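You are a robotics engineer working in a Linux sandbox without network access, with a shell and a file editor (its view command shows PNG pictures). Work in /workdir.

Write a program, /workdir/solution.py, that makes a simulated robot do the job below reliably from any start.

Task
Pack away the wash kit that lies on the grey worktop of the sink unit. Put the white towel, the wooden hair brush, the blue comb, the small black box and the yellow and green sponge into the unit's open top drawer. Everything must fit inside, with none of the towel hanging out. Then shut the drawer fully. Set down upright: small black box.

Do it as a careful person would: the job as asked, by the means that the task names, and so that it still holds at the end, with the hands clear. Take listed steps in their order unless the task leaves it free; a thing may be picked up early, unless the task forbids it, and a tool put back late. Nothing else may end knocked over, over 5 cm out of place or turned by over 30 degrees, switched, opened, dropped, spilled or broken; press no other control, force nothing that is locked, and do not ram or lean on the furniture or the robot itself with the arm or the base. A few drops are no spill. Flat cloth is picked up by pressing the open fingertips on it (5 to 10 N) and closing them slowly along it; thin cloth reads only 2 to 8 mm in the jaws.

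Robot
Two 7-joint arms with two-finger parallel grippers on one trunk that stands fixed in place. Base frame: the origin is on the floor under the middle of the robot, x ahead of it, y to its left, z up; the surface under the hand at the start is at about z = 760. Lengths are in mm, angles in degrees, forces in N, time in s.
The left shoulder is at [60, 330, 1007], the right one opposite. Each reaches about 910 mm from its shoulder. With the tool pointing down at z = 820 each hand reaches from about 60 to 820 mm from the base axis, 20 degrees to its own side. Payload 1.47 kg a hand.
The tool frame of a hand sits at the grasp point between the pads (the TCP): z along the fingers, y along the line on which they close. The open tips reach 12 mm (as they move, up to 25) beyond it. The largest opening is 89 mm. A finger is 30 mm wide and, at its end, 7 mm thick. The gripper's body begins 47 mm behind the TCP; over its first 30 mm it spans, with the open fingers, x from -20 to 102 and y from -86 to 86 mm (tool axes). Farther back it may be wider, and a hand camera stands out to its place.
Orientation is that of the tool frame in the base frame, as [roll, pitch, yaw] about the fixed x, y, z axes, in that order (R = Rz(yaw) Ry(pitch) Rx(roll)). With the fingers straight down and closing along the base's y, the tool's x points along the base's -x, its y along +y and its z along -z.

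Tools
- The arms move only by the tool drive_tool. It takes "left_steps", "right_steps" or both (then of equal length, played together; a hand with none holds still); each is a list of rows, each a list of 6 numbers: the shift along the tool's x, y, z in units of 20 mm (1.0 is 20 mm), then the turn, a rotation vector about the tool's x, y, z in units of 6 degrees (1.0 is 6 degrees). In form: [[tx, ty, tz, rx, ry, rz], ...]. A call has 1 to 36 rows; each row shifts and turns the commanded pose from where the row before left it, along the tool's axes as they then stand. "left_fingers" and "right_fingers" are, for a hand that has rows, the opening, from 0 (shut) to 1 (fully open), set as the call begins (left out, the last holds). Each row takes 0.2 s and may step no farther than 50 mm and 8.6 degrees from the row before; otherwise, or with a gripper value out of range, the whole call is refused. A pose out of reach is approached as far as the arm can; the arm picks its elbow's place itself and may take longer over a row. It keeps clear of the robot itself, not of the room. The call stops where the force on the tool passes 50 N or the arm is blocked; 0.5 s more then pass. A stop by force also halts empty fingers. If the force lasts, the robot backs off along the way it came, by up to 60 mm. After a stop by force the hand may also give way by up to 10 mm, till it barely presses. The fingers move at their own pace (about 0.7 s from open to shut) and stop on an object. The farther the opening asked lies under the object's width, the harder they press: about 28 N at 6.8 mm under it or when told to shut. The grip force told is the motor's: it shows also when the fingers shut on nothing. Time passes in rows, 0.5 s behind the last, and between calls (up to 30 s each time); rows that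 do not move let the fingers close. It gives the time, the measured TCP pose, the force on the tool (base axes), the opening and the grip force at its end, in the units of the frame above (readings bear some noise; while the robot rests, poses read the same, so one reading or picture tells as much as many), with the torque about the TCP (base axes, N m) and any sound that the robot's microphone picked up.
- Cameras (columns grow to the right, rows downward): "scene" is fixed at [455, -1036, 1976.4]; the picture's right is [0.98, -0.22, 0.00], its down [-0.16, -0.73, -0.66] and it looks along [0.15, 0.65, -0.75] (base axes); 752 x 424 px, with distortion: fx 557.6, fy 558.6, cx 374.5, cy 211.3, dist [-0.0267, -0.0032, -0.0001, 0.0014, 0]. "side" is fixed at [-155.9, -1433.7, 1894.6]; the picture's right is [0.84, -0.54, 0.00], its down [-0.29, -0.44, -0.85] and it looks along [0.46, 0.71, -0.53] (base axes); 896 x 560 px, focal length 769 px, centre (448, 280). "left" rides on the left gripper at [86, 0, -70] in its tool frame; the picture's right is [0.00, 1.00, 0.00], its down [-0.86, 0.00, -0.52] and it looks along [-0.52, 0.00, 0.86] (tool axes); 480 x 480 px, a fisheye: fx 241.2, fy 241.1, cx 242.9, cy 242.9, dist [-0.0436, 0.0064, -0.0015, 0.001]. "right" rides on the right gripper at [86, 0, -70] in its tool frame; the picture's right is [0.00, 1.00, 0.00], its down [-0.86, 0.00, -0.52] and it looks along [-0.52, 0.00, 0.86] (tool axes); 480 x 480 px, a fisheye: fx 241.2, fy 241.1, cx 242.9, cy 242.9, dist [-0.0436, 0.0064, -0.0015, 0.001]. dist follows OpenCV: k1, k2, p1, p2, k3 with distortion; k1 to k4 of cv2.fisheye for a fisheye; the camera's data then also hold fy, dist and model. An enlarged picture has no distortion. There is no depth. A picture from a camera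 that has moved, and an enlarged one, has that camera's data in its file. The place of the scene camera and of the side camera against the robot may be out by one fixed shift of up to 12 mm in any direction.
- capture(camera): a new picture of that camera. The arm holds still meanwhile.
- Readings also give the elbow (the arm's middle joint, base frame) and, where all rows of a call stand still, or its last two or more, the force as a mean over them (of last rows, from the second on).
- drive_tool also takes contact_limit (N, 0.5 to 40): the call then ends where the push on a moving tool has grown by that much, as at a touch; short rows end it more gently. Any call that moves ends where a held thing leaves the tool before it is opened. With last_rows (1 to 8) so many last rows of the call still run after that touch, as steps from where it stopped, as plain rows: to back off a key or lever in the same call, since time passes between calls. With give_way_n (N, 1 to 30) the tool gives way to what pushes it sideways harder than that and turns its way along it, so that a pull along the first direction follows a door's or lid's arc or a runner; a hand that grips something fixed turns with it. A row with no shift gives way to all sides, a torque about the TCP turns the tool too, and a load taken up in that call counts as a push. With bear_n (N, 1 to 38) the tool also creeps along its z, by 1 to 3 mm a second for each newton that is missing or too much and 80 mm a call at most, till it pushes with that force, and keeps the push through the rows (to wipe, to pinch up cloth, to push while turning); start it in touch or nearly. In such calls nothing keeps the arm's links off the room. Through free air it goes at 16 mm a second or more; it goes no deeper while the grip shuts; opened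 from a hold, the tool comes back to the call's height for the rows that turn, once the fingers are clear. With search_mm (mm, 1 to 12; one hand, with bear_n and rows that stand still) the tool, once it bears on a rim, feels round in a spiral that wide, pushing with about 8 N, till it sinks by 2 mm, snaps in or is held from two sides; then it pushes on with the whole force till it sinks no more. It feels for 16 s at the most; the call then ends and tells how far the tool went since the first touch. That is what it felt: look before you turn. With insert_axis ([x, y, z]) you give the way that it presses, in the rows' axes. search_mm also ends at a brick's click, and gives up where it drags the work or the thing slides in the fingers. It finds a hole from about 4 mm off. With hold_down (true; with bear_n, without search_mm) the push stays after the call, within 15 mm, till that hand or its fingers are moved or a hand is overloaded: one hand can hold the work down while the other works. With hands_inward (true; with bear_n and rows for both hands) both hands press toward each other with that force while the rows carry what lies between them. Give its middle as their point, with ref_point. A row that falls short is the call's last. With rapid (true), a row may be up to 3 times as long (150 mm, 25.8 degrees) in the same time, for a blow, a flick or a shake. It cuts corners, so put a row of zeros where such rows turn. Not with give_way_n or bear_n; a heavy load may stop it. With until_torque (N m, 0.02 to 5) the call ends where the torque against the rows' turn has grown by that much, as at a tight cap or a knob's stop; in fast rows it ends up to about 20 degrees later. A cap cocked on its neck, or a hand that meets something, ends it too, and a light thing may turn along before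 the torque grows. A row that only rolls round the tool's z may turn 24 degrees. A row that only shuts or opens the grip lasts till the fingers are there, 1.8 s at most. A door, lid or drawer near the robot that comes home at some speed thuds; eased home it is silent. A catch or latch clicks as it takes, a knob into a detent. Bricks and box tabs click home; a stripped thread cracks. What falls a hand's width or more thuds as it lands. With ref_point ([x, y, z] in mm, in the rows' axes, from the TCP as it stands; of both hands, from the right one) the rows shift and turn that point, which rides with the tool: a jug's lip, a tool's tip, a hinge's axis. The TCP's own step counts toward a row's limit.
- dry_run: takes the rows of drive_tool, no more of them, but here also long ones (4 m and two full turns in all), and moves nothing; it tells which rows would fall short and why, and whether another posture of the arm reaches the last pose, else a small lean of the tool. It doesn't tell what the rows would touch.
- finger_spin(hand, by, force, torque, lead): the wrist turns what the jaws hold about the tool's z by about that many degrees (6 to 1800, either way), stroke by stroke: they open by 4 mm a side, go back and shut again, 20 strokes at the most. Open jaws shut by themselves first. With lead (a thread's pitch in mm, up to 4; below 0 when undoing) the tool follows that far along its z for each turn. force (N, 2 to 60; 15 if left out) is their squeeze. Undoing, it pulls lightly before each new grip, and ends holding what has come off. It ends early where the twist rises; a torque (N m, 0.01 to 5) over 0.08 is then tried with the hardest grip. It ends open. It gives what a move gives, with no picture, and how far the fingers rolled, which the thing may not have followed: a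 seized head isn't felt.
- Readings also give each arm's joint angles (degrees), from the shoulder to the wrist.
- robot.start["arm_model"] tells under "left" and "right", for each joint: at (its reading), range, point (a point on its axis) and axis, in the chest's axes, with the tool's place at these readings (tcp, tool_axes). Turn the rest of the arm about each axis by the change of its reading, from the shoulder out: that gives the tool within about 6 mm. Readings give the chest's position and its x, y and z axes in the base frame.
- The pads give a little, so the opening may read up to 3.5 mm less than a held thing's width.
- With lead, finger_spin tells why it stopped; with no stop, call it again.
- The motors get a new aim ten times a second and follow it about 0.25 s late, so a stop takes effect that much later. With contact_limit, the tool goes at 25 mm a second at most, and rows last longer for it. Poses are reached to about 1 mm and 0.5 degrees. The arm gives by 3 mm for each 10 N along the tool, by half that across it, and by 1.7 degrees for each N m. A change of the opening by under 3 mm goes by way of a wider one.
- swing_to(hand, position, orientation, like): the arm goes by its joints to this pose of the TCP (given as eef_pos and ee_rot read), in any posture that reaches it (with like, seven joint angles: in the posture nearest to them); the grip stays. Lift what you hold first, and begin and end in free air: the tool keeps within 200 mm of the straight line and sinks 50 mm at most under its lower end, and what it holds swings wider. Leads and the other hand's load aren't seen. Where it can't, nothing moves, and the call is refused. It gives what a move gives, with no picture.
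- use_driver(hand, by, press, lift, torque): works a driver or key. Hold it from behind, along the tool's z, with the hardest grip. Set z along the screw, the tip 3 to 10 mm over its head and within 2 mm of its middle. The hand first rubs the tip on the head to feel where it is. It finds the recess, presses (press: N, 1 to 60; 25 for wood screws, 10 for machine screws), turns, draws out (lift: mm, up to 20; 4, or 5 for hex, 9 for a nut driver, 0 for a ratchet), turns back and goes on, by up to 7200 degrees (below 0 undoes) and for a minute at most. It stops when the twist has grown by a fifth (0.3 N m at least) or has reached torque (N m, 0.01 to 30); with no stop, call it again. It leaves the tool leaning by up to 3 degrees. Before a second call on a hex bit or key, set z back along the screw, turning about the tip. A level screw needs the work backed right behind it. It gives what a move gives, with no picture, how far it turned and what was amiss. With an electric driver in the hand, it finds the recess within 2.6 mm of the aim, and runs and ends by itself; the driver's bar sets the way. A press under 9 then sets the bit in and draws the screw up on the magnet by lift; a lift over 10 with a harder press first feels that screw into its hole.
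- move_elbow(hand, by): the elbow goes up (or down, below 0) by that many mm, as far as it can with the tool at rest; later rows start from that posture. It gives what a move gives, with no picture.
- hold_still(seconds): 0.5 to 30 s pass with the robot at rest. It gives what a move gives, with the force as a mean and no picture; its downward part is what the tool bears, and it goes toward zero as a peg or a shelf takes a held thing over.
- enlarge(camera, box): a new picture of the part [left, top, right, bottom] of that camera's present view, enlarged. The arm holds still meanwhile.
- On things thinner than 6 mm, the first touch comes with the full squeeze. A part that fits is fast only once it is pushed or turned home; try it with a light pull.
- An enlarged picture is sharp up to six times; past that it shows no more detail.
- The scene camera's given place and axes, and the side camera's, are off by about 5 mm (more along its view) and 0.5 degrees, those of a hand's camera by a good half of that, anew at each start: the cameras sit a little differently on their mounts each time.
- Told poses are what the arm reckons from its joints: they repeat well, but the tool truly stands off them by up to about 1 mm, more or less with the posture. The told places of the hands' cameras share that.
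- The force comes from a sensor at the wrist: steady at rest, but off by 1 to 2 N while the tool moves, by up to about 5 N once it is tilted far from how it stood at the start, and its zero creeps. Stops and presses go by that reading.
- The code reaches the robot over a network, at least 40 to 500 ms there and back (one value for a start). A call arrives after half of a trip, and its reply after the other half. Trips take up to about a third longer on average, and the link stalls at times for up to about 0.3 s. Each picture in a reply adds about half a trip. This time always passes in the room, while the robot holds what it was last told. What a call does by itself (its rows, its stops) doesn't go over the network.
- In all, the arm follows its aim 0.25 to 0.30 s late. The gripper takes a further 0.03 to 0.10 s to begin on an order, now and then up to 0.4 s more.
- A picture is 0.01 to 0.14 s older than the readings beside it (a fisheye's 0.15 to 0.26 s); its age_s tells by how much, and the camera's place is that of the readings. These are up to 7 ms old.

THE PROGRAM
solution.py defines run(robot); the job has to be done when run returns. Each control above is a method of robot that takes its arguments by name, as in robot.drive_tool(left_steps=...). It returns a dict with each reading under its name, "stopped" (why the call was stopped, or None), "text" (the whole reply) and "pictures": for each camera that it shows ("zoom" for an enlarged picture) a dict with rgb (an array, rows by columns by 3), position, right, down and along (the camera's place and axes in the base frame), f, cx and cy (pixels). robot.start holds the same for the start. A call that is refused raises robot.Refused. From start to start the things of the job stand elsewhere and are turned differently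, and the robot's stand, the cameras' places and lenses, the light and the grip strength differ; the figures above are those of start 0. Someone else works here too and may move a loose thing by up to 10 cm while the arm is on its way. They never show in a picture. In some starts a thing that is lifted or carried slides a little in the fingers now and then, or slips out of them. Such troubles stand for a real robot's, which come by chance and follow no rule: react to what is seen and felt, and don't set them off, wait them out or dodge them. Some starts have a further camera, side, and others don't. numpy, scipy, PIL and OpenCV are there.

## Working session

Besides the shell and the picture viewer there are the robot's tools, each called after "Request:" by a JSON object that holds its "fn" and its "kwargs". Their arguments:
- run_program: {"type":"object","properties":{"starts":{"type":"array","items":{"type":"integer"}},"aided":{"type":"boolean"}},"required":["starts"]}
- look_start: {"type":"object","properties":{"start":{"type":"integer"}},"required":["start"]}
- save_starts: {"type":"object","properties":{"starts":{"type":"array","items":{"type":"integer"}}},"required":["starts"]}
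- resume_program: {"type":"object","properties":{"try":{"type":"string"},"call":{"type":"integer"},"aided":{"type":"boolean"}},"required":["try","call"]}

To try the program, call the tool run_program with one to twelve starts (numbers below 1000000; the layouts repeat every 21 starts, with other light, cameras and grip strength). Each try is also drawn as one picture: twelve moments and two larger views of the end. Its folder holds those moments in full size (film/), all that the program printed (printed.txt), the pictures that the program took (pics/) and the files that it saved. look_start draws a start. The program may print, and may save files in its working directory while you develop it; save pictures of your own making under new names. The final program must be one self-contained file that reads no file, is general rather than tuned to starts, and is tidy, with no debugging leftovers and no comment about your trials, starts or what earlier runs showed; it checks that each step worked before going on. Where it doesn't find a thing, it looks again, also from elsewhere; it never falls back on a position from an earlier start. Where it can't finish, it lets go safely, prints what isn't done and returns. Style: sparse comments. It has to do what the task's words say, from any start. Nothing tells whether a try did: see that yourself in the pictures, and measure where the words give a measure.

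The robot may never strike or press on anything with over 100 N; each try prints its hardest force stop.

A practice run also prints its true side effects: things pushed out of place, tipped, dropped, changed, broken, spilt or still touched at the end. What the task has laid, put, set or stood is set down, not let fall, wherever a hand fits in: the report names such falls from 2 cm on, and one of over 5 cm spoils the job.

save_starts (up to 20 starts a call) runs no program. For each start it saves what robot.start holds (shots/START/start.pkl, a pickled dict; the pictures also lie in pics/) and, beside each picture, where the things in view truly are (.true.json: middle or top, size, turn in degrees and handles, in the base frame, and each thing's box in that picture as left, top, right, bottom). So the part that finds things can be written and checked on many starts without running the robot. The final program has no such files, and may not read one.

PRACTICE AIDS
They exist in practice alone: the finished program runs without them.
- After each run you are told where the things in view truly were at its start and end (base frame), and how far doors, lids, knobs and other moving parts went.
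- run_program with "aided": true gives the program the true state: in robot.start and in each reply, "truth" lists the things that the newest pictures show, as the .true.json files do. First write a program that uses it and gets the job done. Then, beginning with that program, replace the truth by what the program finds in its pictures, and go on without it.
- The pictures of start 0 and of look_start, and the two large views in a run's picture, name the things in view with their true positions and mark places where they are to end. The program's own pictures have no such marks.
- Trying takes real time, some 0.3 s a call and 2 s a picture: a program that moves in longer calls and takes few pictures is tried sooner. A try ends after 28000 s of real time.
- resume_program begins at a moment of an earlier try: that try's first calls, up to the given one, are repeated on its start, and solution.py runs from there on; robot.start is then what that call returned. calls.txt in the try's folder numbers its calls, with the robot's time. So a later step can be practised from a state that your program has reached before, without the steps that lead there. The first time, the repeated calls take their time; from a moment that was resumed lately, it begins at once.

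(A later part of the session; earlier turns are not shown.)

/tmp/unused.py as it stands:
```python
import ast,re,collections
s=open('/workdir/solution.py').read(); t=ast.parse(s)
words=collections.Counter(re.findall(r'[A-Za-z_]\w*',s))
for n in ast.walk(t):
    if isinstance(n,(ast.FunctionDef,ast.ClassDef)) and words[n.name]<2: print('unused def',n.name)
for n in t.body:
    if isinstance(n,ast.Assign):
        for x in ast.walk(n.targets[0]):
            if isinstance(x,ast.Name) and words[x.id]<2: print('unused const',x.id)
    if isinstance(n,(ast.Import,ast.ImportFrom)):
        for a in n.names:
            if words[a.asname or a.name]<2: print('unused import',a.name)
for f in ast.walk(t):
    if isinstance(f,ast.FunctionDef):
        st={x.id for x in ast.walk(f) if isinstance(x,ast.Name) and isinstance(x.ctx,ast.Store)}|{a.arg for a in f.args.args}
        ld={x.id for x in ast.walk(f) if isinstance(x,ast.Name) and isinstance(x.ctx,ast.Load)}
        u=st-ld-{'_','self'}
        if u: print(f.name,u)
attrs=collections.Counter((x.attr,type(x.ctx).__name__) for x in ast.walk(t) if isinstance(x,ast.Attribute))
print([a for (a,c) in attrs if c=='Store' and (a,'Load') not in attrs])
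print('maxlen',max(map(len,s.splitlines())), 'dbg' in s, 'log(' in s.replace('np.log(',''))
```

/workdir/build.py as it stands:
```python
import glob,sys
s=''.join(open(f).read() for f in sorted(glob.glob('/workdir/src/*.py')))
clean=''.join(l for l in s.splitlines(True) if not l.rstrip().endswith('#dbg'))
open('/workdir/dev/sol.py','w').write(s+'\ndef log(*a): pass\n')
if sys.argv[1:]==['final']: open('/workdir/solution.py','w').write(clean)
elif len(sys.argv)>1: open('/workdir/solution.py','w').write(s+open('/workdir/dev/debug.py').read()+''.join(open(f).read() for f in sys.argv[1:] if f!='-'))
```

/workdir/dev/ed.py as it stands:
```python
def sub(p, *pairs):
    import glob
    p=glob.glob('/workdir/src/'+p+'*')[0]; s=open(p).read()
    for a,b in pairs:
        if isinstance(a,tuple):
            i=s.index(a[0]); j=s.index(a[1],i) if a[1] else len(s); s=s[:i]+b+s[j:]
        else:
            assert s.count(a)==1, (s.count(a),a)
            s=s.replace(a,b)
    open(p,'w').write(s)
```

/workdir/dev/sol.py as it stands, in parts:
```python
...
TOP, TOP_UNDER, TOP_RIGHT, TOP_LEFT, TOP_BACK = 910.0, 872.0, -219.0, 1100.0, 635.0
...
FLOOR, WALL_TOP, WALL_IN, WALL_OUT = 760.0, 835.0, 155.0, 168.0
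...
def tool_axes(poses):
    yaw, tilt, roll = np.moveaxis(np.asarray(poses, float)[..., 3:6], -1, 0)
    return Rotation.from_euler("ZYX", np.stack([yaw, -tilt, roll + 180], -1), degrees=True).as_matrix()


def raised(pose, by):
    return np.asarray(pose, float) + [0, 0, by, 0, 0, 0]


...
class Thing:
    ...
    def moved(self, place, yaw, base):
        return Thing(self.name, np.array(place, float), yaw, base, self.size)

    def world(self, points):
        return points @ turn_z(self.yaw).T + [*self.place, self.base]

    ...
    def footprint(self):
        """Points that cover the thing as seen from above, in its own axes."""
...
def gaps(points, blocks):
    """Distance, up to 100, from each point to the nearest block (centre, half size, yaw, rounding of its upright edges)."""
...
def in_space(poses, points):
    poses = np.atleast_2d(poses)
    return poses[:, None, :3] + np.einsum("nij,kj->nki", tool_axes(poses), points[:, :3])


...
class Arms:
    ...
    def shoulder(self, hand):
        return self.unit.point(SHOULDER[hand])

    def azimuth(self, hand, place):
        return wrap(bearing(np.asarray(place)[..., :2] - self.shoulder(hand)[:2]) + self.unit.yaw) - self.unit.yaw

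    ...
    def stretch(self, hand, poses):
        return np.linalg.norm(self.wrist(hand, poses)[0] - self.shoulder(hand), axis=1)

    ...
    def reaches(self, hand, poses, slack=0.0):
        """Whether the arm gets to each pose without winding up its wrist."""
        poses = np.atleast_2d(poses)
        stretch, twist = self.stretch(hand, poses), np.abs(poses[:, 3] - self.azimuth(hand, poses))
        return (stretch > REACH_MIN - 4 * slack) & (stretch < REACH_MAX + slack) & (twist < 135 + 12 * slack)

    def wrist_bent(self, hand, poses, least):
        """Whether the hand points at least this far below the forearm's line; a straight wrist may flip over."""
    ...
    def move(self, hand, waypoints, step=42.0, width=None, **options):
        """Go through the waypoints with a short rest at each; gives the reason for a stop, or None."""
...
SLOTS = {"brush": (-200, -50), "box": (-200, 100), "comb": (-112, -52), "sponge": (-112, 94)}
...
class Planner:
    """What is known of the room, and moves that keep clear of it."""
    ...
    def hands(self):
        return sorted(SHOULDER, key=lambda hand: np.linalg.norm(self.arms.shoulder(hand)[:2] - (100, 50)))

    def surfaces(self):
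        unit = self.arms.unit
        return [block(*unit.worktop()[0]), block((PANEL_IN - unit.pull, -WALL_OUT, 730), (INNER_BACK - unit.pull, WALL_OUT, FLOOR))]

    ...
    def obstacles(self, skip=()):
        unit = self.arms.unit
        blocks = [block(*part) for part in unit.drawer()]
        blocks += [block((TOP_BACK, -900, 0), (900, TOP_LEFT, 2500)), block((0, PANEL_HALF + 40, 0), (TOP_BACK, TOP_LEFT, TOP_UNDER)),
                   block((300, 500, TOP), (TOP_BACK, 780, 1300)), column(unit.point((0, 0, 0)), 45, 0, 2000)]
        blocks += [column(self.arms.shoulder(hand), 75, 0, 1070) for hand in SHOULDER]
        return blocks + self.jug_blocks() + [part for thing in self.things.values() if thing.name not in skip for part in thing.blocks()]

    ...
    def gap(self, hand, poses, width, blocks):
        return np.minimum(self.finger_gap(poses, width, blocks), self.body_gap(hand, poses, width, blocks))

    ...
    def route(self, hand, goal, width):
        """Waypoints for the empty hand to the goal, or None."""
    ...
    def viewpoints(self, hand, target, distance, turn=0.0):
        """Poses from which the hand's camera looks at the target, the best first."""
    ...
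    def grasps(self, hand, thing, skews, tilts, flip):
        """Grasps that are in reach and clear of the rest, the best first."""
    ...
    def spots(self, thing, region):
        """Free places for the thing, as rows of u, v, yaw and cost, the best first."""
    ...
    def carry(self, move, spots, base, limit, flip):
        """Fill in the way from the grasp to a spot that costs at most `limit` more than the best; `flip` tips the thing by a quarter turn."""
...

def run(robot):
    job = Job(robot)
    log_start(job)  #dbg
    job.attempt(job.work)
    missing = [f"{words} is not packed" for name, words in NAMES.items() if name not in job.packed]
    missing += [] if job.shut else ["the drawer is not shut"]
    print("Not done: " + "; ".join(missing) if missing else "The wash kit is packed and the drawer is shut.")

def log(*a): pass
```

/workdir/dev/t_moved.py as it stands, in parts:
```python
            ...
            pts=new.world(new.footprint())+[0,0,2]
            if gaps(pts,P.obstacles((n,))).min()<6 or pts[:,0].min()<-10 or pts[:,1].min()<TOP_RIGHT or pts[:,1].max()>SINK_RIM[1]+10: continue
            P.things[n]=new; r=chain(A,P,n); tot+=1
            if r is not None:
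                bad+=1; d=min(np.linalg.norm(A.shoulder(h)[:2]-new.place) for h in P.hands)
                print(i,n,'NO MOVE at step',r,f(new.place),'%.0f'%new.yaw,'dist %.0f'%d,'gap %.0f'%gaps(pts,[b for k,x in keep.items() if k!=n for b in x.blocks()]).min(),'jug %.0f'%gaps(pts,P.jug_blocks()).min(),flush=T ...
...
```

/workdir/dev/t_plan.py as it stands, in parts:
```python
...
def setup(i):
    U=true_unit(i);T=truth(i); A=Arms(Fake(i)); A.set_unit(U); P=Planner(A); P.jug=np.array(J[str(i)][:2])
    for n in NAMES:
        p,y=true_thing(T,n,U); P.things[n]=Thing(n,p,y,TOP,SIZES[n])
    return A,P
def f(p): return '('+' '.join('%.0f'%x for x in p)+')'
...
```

```bash
cd /workdir/dev; cat > /tmp/nj.py <<'E'
from t_plan import *
cases=[(4,'box',(410,265),-125),(8,'comb',(253,283),138),(1,'box',(421,274),45),(11,'box',(355,233),133),(11,'box',(348,299),127),(15,'sponge',(263,276),35),(0,'box',(341,277),-36),(12,'box',(391,36),253),(0,'sponge',(386,164),159)]
for i,n,p,y in cases:
    A,P=setup(i)
    order=['brush','comb','box','sponge']
    for k in order[:order.index(n)]: P.things[k]=P.things[k].moved(SLOTS[k],90,FLOOR)
    t=P.things[n]=P.things[n].moved(p,y,TOP); h=P.hands[0]
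    A.aim[h]=next(P.viewpoints(h,(-130,0,780),390))
    print(i,n,p,y,'jug',P.jug,'shoulder',f(A.shoulder(h)),'az %.0f'%A.azimuth(h,t.place),{k:f(x.place) for k,x in P.things.items() if not x.in_drawer})
    for skews in ((0,-10,10,-20,20),(-30,30,-40,40)):
        g=list(itertools.islice(P.grasps(h,t,skews,range(-35,76,5),0),10))
        sp=P.spots(t,'worktop')
        print('   ',skews,len(g),[(f(m.grasp[3:5]),int(m.opening),bool(P.carry(m,sp,TOP,np.inf,0)),bool(P.route(h,m.hover,m.opening))) for m in g[:5]])
E
PYTHONPATH=.:/tmp:$PYTHONPATH python3 /tmp/nj.py
```

```text
4 box (410, 265) -125 jug [508 261] shoulder (-200 571 1007) az -27 {'box': '(410 265)', 'sponge': '(186 237)'}
    (0, -10, 10, -20, 20) 10 [('(-35 65)', 60, False, True), ('(-35 60)', 60, False, True), ('(-35 60)', 60, False, True), ('(-35 65)', 60, False, True), ('(-25 65)', 66, False, True)]
    (-30, 30, -40, 40) 10 [('(-5 65)', 84, False, True), ('(-5 65)', 84, False, True), ('(-5 60)', 84, False, True), ('(-5 60)', 84, False, True), ('(-5 60)', 84, False, True)]
8 comb (253, 283) 138 jug [413 262] shoulder (-200 571 1007) az -32 {'comb': '(253 283)', 'box': '(386 123)', 'sponge': '(71 81)'}
    (0, -10, 10, -20, 20) 10 [('(-42 35)', 66, False, True), ('(-42 40)', 66, False, True), ('(-42 30)', 66, False, True), ('(-42 40)', 66, False, True), ('(-42 25)', 66, False, True)]
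    (-30, 30, -40, 40) 10 [('(-72 5)', 88, True, True), ('(-72 0)', 88, True, True), ('(-72 0)', 88, True, True), ('(-72 10)', 88, True, True), ('(-72 5)', 88, True, True)]
1 box (421, 274) 45 jug [547 261] shoulder (-200 571 1007) az -26 {'box': '(421 274)', 'sponge': '(74 80)'}
    (0, -10, 10, -20, 20) 10 [('(-45 50)', 60, False, True), ('(-45 45)', 60, False, True), ('(-45 50)', 60, False, True), ('(-45 55)', 60, False, True), ('(-45 50)', 60, False, True)]
    (-30, 30, -40, 40) 10 [('(-15 55)', 84, False, True), ('(-15 60)', 84, False, True), ('(-15 55)', 84, False, True), ('(-15 50)', 84, False, True), ('(-15 50)', 84, False, True)]
11 box (355, 233) 133 jug [443 262] shoulder (-200 571 1007) az -31 {'box': '(355 233)', 'sponge': '(69 274)'}
    (0, -10, 10, -20, 20) 10 [('(-127 -30)', 66, False, True), ('(-127 -35)', 66, False, True), ('(-127 -30)', 66, False, True), ('(-127 -35)', 66, False, True), ('(53 50)', 66, False, True)]
    (-30, 30, -40, 40) 0 []
11 box (348, 299) 127 jug [443 262] shoulder (-200 571 1007) az -26 {'box': '(348 299)', 'sponge': '(69 274)'}
    (0, -10, 10, -20, 20) 10 [('(-53 45)', 56, False, True), ('(-53 40)', 56, False, True), ('(-53 50)', 56, False, True), ('(-53 45)', 56, False, True), ('(-53 55)', 56, False, True)]
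    (-30, 30, -40, 40) 0 []
15 sponge (263, 276) 35 jug [404. 255.] shoulder (-200 571 1007) az -33 {'sponge': '(263 276)'}
    (0, -10, 10, -20, 20) 10 [('(35 10)', 86, False, True), ('(-145 -10)', 86, False, True), ('(35 5)', 86, False, True), ('(35 15)', 86, False, True), ('(-145 -15)', 86, False, True)]
    (-30, 30, -40, 40) 7 [('(5 45)', 88, False, True), ('(5 50)', 88, False, True), ('(5 55)', 88, False, True), ('(5 40)', 88, False, True), ('(5 60)', 88, False, True)]
0 box (341, 277) -36 jug [539 263] shoulder (-516 50 1007) az 15 {'box': '(341 277)', 'sponge': '(316 217)'}
    (0, -10, 10, -20, 20) 0 []
    (-30, 30, -40, 40) 0 []
12 box (391, 36) 253 jug [405 262] shoulder (-516 50 1007) az -1 {'box': '(391 36)', 'sponge': '(93 255)'}
    (0, -10, 10, -20, 20) 10 [('(-17 65)', 60, False, True), ('(-17 65)', 60, False, True), ('(-7 60)', 66, False, True), ('(-7 60)', 66, False, True), ('(-7 65)', 66, False, True)]
    (-30, 30, -40, 40) 2 [('(13 65)', 84, False, True), ('(13 65)', 84, False, True)]
0 sponge (386, 164) 159 jug [539 263] shoulder (-516 50 1007) az 7 {'sponge': '(386 164)'}
    (0, -10, 10, -20, 20) 2 [('(-11 65)', 88, False, True), ('(-1 60)', 88, False, True)]
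    (-30, 30, -40, 40) 2 [('(9 60)', 88, False, True), ('(9 65)', 88, False, True)]
```

```bash
cd /workdir/dev; cat > /tmp/nj2.py <<'E'
from t_plan import *
import collections
cases=[(4,'box',(410,265),-125),(8,'comb',(253,283),138),(1,'box',(421,274),45),(11,'box',(355,233),133),(11,'box',(348,299),127),(15,'sponge',(263,276),35),(12,'box',(391,36),253),(0,'sponge',(386,164),159)]
C=collections.Counter(); first={}
def carries(self, move, poses):
    thing = move.held
    outline = np.vstack([thing.footprint() + [0, 0, z] for z in (0, thing.size[2])])
    load = in_space(poses, (thing.world(outline) - move.grasp[:3]) @ tool_axes(move.grasp))
    blocks = self.obstacles((thing.name,)) + self.surfaces()
    r=self.arms.reaches(move.hand, poses, 3); w=self.arms.wrist_bent(move.hand, poses, 22)
    if not r.all(): C['reach',int(np.argmin(r))]+=1; return False
    if not w.all(): C['bent',int(np.argmin(w))]+=1; return False
    a=gaps(load, blocks).min(1); b=self.gap(move.hand, poses, move.width, blocks) + 2
    if (a<=6).any(): C['load',int(np.argmax(a<=6))]+=1; first.setdefault('load',a[:8].round()); return False
    if (b<=6).any(): C['hand',int(np.argmax(b<=6))]+=1; first.setdefault('hand',b[:8].round()); return False
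    return True
Planner.carries=carries
for i,n,p,y in cases:
    A,P=setup(i)
    order=['brush','comb','box','sponge']
    for k in order[:order.index(n)]: P.things[k]=P.things[k].moved(SLOTS[k],90,FLOOR)
    t=P.things[n]=P.things[n].moved(p,y,TOP); h=P.hands[0]
    A.aim[h]=next(P.viewpoints(h,(-130,0,780),390))
    print(i,n,p,y,'jug',P.jug)
    g=list(itertools.islice(P.grasps(h,t,(0,-10,10,-20,20),range(-35,76,5),0),10))
    sp=P.spots(t,'worktop')
    for m in g[:5:4]:
        C.clear(); first.clear(); r=P.carry(m,sp,TOP,np.inf,0); print('   ',f(m.grasp),bool(r),C.most_common(5),first)
E
PYTHONPATH=.:/tmp:$PYTHONPATH python3 /tmp/nj2.py
```

```text
4 box (410, 265) -125 jug [508 261]
    (401 272 940 -35 65 0) False [(('bent', 0), 180)] {}
    (400 270 940 -25 65 0) False [(('bent', 0), 180)] {}
8 comb (253, 283) 138 jug [413 262]
    (231 302 939 -42 35 0) False [(('bent', 0), 180)] {}
    (235 299 938 -42 25 0) False [(('load', 0), 180)] {'load': array([ 4., 12., 12., 12., 12., 12., 12., 12.])}
1 box (421, 274) 45 jug [547 261]
    (414 281 943 -45 50 0) False [(('bent', 0), 180)] {}
    (414 281 951 -45 50 0) False [(('bent', 0), 180)] {}
11 box (355, 233) 133 jug [443 262]
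    (345 222 945 -127 -30 -0) False [(('load', 0), 66), (('reach', 2), 21), (('reach', 3), 20), (('reach', 4), 11), (('reach', 5), 10)] {'load': array([-11.,   0.,  12.,  12.,  12.,  12.,  12.,  12.])}
    (343 220 943 53 50 0) False [(('load', 0), 96), (('bent', 11), 36), (('bent', 12), 24), (('reach', 4), 6), (('reach', 5), 5)] {'load': array([-11.,  -1.,  12.,  12.,  12.,  12.,  12.,  12.])}
11 box (348, 299) 127 jug [443 262]
    (338 313 944 -53 45 0) False [(('bent', 2), 64), (('bent', 3), 34), (('load', 0), 30), (('bent', 1), 25), (('bent', 4), 23)] {'load': array([-3., -7., -9.,  4., 12., 12., 12., 12.])}
    (337 314 943 -53 55 0) False [(('load', 0), 89), (('bent', 3), 29), (('bent', 6), 15), (('bent', 5), 14), (('bent', 2), 9)] {'load': array([-3., -7., -9.,  3., 12., 12., 12., 12.])}
15 sponge (263, 276) 35 jug [404. 255.]
    (245 264 938 35 10 0) False [(('load', 0), 179), (('reach', 11), 1)] {'load': array([ -5., -11.,  -1.,  12.,  12.,  12.,  12.,  12.])}
    (245 263 939 -145 -15 -0) False [(('load', 0), 129), (('reach', 8), 8), (('reach', 9), 7), (('reach', 11), 6), (('reach', 10), 6)] {'load': array([-5., -1.,  4., 12., 12., 12., 12., 12.])}
12 box (391, 36) 253 jug [405 262]
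    (372 42 940 -17 65 0) False [(('bent', 0), 180)] {}
    (372 40 940 -7 65 0) False [(('bent', 0), 180)] {}
0 sponge (386, 164) 159 jug [539 263]
    (359 173 937 -11 65 0) False [(('bent', 0), 177), (('reach', 12), 3)] {}
```

```bash
cd /workdir/dev; cat > /tmp/e4.py <<'E'
from ed import sub
sub('60',
('''usable = np.flatnonzero(self.arms.reaches(hand, poses) & self.arms.reaches(hand, hovers))
''','''usable = np.flatnonzero(self.arms.reaches(hand, poses) & self.arms.reaches(hand, hovers)
                                & self.arms.wrist_bent(hand, raised(poses, 65), 22))
'''),
('''rising = (np.linalg.norm(poses[:, :2] - move.grasp[:2], axis=1) < 12) & thing.in_drawer
''','''rising = np.linalg.norm(poses[:, :2] - move.grasp[:2], axis=1) < 12
'''))
E
PYTHONPATH=.:/tmp:$PYTHONPATH python3 /tmp/e4.py; cd ..; python3 build.py; cd dev;  PYTHONPATH=.:/tmp:$PYTHONPATH python3 /tmp/nj.py | grep -v "(-30, 30"
cat > /tmp/bend.py <<'E'
from t_plan import *
A,P=setup(12); h='right'
for d in (840,870,885,900,910):
    for tilt in (45,50,55,60,65,70):
        p=np.array([-516+d-20,50,940,0,tilt,0.]); 
        b=[max([l for l in range(0,60) if A.wrist_bent(h,raised(p,z)[None],l)[0]],default=-1) for z in (0,12,42,65)]
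        if A.stretch(h,p)[0]<645: print(d,tilt,'%.0f'%A.stretch(h,p)[0],b)
E
PYTHONPATH=.:/tmp:$PYTHONPATH python3 /tmp/bend.py
```

```text
4 box (410, 265) -125 jug [508 261] shoulder (-200 571 1007) az -27 {'box': '(410 265)', 'sponge': '(186 237)'}
    (0, -10, 10, -20, 20) 4 [('(35 65)', 70, False, True), ('(35 60)', 70, False, True), ('(35 60)', 70, False, True), ('(35 65)', 70, False, True)]
8 comb (253, 283) 138 jug [413 262] shoulder (-200 571 1007) az -32 {'comb': '(253 283)', 'box': '(386 123)', 'sponge': '(71 81)'}
    (0, -10, 10, -20, 20) 10 [('(-42 30)', 66, False, True), ('(-42 25)', 66, True, True), ('(-42 25)', 66, True, True), ('(-52 5)', 72, True, True), ('(-42 30)', 66, False, True)]
1 box (421, 274) 45 jug [547 261] shoulder (-200 571 1007) az -26 {'box': '(421 274)', 'sponge': '(74 80)'}
    (0, -10, 10, -20, 20) 9 [('(-45 45)', 60, True, True), ('(-45 60)', 60, False, True), ('(-45 40)', 60, False, True), ('(-45 60)', 60, False, True), ('(25 60)', 70, False, True)]
11 box (355, 233) 133 jug [443 262] shoulder (-200 571 1007) az -31 {'box': '(355 233)', 'sponge': '(69 274)'}
    (0, -10, 10, -20, 20) 10 [('(-127 -30)', 66, False, True), ('(-127 -35)', 66, False, True), ('(-127 -30)', 66, False, True), ('(-127 -35)', 66, False, True), ('(53 50)', 66, False, True)]
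11 box (348, 299) 127 jug [443 262] shoulder (-200 571 1007) az -26 {'box': '(348 299)', 'sponge': '(69 274)'}
    (0, -10, 10, -20, 20) 10 [('(-53 45)', 56, False, True), ('(-53 40)', 56, False, True), ('(-53 50)', 56, False, True), ('(-53 45)', 56, False, True), ('(-53 55)', 56, False, True)]
15 sponge (263, 276) 35 jug [404. 255.] shoulder (-200 571 1007) az -33 {'sponge': '(263 276)'}
    (0, -10, 10, -20, 20) 10 [('(35 10)', 86, False, True), ('(-145 -10)', 86, False, True), ('(35 5)', 86, False, True), ('(35 15)', 86, False, True), ('(-145 -15)', 86, False, True)]
0 box (341, 277) -36 jug [539 263] shoulder (-516 50 1007) az 15 {'box': '(341 277)', 'sponge': '(316 217)'}
    (0, -10, 10, -20, 20) 0 []
12 box (391, 36) 253 jug [405 262] shoulder (-516 50 1007) az -1 {'box': '(391 36)', 'sponge': '(93 255)'}
    (0, -10, 10, -20, 20) 0 []
0 sponge (386, 164) 159 jug [539 263] shoulder (-516 50 1007) az 7 {'sponge': '(386 164)'}
    (0, -10, 10, -20, 20) 0 []
840 45 594 [15, 17, 20, 23]
840 50 583 [6, 8, 11, 14]
840 55 574 [-1, -1, 2, 5]
840 60 568 [-1, -1, -1, -1]
840 65 565 [-1, -1, -1, -1]
840 70 564 [-1, -1, -1, -1]
870 45 624 [22, 24, 28, 31]
870 50 612 [12, 14, 17, 20]
870 55 604 [3, 5, 8, 11]
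870 60 598 [-1, -1, -1, 2]
870 65 594 [-1, -1, -1, -1]
870 70 594 [-1, -1, -1, -1]
885 45 638 [27, 29, 34, 39]
885 50 627 [16, 18, 21, 25]
885 55 619 [7, 8, 12, 14]
885 60 613 [-1, 0, 3, 5]
885 65 609 [-1, -1, -1, -1]
885 70 609 [-1, -1, -1, -1]
900 50 642 [22, 24, 29, 36]
900 55 634 [12, 13, 16, 19]
900 60 628 [3, 4, 7, 9]
900 65 624 [-1, -1, -1, 1]
900 70 624 [-1, -1, -1, -1]
910 55 644 [16, 18, 22, 26]
910 60 638 [6, 7, 10, 13]
910 65 634 [-1, -1, 1, 4]
910 70 634 [-1, -1, -1, -1]
```

```bash
cd /workdir/dev; sed -i 's/if gaps(pts,P.obstacles((n,))).min()<6 or/if min(gaps(pts+[0,0,z],P.obstacles((n,))).min() for z in (0,25))<6 or/' t_moved.py
(OMP_NUM_THREADS=1 python3 t_moved.py 11 0 2 4 6 8 10 12 14 16 18 20 > /tmp/m1.txt 2>&1 &) ; OMP_NUM_THREADS=1 timeout 570 python3 t_moved.py 12 1 3 5 7 9 11 13 15 17 19 > /tmp/m2.txt 2>&1; sleep 20; cat /tmp/m1.txt /tmp/m2.txt | grep -v "done 0"; grep -c done /tmp/m1.txt /tmp/m2.txt
```

```text
0 box NO MOVE at step 0 (349 285) -35 dist 896 gap 28 jug 63
0 box NO MOVE at step 0 (357 351) -30 dist 923 gap 92 jug 86
0 done 2 of 16
8 box NO MOVE at step 0 (448 112) 51 dist 794 gap 100 jug 72
8 done 1 of 16
/tmp/m1.txt:11
/tmp/m2.txt:10
```

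```bash
cd /workdir/dev; sed -i 's/^cases=.*/cases=[(8,"box",(448,112),51),(8,"box",(460,150),51),(8,"box",(470,100),55),(8,"box",(440,180),55),(0,"box",(349,285),-35),(0,"box",(335,310),-35)]/' /tmp/nj.py /tmp/nj2.py;  PYTHONPATH=.:/tmp:$PYTHONPATH python3 /tmp/nj.py;  PYTHONPATH=.:/tmp:$PYTHONPATH python3 /tmp/nj2.py
```

```text
8 box (448, 112) 51 jug [413 262] shoulder (-200 571 1007) az -35 {'box': '(448 112)', 'sponge': '(71 81)'}
    (0, -10, 10, -20, 20) 0 []
    (-30, 30, -40, 40) 10 [('(21 55)', 80, True, True), ('(21 50)', 80, True, True), ('(21 60)', 80, True, True), ('(21 55)', 80, True, True), ('(21 65)', 80, True, True)]
8 box (460, 150) 51 jug [413 262] shoulder (-200 571 1007) az -33 {'box': '(460 150)', 'sponge': '(71 81)'}
    (0, -10, 10, -20, 20) 5 [('(31 65)', 70, True, True), ('(31 65)', 70, True, True), ('(31 65)', 70, True, True), ('(31 70)', 70, True, True), ('(31 70)', 70, True, True)]
    (-30, 30, -40, 40) 7 [('(21 65)', 80, True, True), ('(21 65)', 80, True, True), ('(21 60)', 80, True, True), ('(21 70)', 80, True, True), ('(21 65)', 80, True, True)]
8 box (470, 100) 55 jug [413 262] shoulder (-200 571 1007) az -35 {'box': '(470 100)', 'sponge': '(71 81)'}
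    (0, -10, 10, -20, 20) 2 [('(-25 35)', 55, True, True), ('(-15 35)', 63, True, True)]
    (-30, 30, -40, 40) 10 [('(15 55)', 88, True, True), ('(15 60)', 88, True, True), ('(15 65)', 88, True, True), ('(15 55)', 88, True, True), ('(15 60)', 88, True, True)]
8 box (440, 180) 55 jug [413 262] shoulder (-200 571 1007) az -31 {'box': '(440 180)', 'sponge': '(71 81)'}
    (0, -10, 10, -20, 20) 0 []
    (-30, 30, -40, 40) 0 []
0 box (349, 285) -35 jug [539 263] shoulder (-516 50 1007) az 15 {'box': '(349 285)', 'sponge': '(316 217)'}
    (0, -10, 10, -20, 20) 0 []
    (-30, 30, -40, 40) 0 []
0 box (335, 310) -35 jug [539 263] shoulder (-516 50 1007) az 17 {'box': '(335 310)', 'sponge': '(316 217)'}
    (0, -10, 10, -20, 20) 5 [('(35 60)', 74, True, True), ('(35 55)', 74, True, True), ('(35 55)', 63, True, True), ('(35 60)', 74, True, True), ('(-15 70)', 70, True, True)]
    (-30, 30, -40, 40) 10 [('(25 55)', 73, False, True), ('(25 55)', 84, False, True), ('(-5 60)', 69, True, True), ('(-5 60)', 80, True, True), ('(-5 65)', 80, True, True)]
8 box (448, 112) 51 jug [413 262]
8 box (460, 150) 51 jug [413 262]
    (450 144 940 31 65 0) True [] {}
    (445 137 947 31 70 0) True [] {}
8 box (470, 100) 55 jug [413 262]
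    (470 98 953 -25 35 0) True [] {}
8 box (440, 180) 55 jug [413 262]
0 box (349, 285) -35 jug [539 263]
0 box (335, 310) -35 jug [539 263]
    (326 304 949 35 60 0) True [(('bent', 0), 15), (('bent', 1), 12)] {}
    (317 318 947 -15 70 0) True [(('load', 3), 6), (('bent', 8), 1), (('bent', 9), 1), (('bent', 7), 1)] {'load': array([ 12.,  12.,  12.,  -3., -12., -12., -10.,  -6.])}
```

```bash
cd /workdir/dev; cat > /tmp/e5.py <<'E'
from ed import sub
sub('60',
('''        leaning, skews = range(-35, 76, 5), (0, -10, 10, -20, 20) + (-35, 35, -50, 50) * (thing.name == "brush")
''','''        leaning = range(-35, 76, 5)
        skews = (0, -10, 10, -20, 20) + {"brush": (-35, 35, -50, 50), "box": (-30, 30)}.get(thing.name, ())
'''))
E
cd ..; cp dev/sol.py /tmp/sol_b.py; cd dev; PYTHONPATH=.:/tmp:$PYTHONPATH python3 /tmp/e5.py; cd ..; python3 build.py; cd dev
mkdir -p /tmp/old && python3 - <<'E'
s=open('/workdir/runs/036_start190/solution.py').read()
i=s.index('def run(robot)'); open('/tmp/old/sol.py','w').write(s[:i]+'\ndef log(*a): pass\n')
E
cp t_plan.py /tmp/old/t_plan_old.py
(OMP_NUM_THREADS=1 PYTHONPATH=/tmp/old:.:$PYTHONPATH python3 /tmp/old/t_plan_old.py $(seq 0 20) | sed 's/ [0-9.]*s$//' > /tmp/p_old.txt 2>&1 &); OMP_NUM_THREADS=1 python3 t_plan.py $(seq 0 20) | sed 's/ [0-9.]*s$//' > /tmp/p_new.txt; sleep 15; wc -l /tmp/p_old.txt /tmp/p_new.txt; diff /tmp/p_old.txt /tmp/p_new.txt; head -30 t_lying.py
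```

```text
  137 /tmp/p_old.txt
  137 /tmp/p_new.txt
  274 total
59,60c59,60
<    box left (378 125 944 -12 45) o75 s521 j7 h12 n4 d0 -> (67 -26 944 -30 45) s463 FETCH route 2
<    box left (74 -29 942 -30 5) o60 s593 j43 h12 n5 d0 -> (-190 71 792 -90 5) s403  route 1
---
>    box left (379 119 945 28 40) o80 s621 j40 h12 n4 d0 -> (68 -26 945 -30 40) s475 FETCH route 2
>    box left (74 -29 942 -30 5) o56 s593 j43 h12 n5 d0 -> (-190 71 792 -90 5) s403  route 1
from t_plan import *
rng=np.random.default_rng(int(sys.argv[1])); N=int(sys.argv[2]); tot=[0,0]
for i in map(int,sys.argv[3:]):
    for trial in range(N):
        A,P=setup(i); A.aim[P.hands[0]]=next(P.viewpoints(P.hands[0],(-130,0,780),390))
        o=P.things['box']
        P.things['brush']=Thing('brush',np.array((-190,-85 if i%2 else -5),float),-90. if i%2 else 90.,FLOOR,SIZES['brush']); P.things['comb']=Thing('comb',np.array((-112,-52.)),90.,FLOOR,SIZES['comb'])
        inside=trial%2; kind=trial//2%3
        for _ in range(200):
            pl=np.array([rng.uniform(-260,-60),rng.uniform(-130,130)]) if inside else o.place+rng.uniform(0,1)*((60,20)-o.place)+rng.normal(0,15,2)
            t=Thing('box',pl,rng.uniform(0,360),FLOOR if inside else TOP,resting_shapes('box')[kind])
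            pts=t.world(t.footprint())
            if gaps(pts+[0,0,2],P.obstacles(('box',))).min()>3: break
        P.box_up=box_axis(t,2)*(-1 if kind==0 else 1)
        true_up=P.box_up
        if kind==2: P.box_up=None
        P.things['box']=t; ok=False; t0=time.time(); steps=[]; shifts=0
        for k in range(9):
            m=next(P.moves(P.things['box'],shifts<3),None)
            if not m: break
            shifts+=not m.goal.in_drawer and m.goal.size==P.things['box'].size
            true_up=tool_axes(m.path[-1])@(true_up@tool_axes(m.grasp))
            P.things['box']=m.goal; steps.append(m)
            P.box_up=true_up if P.box_up is not None or abs(box_axis(m.goal,0)[2])<.5 else None
            if P.stowed(m.goal): ok=true_up[2]>0.9; break
        tot[0]+=ok; tot[1]+=1
        print(i,'ok ' if ok else 'BAD',kind,f(t.place),'%.0f'%wrap(t.yaw),'gap %.0f'%gaps(pts+[0,0,2],P.obstacles(('box',))).min(),[f(m.grasp[3:5])+'>'+f(m.path[-1][[0,1,3,4]]) for m in steps],'%.1fs'%(time.time()-t0),flush=True)
print(tot)
```

```bash
cd /workdir; python3 build.py final; python3 /tmp/unused.py; python3 build.py -
```

```text
unused def run
[]
maxlen 152 False False
```

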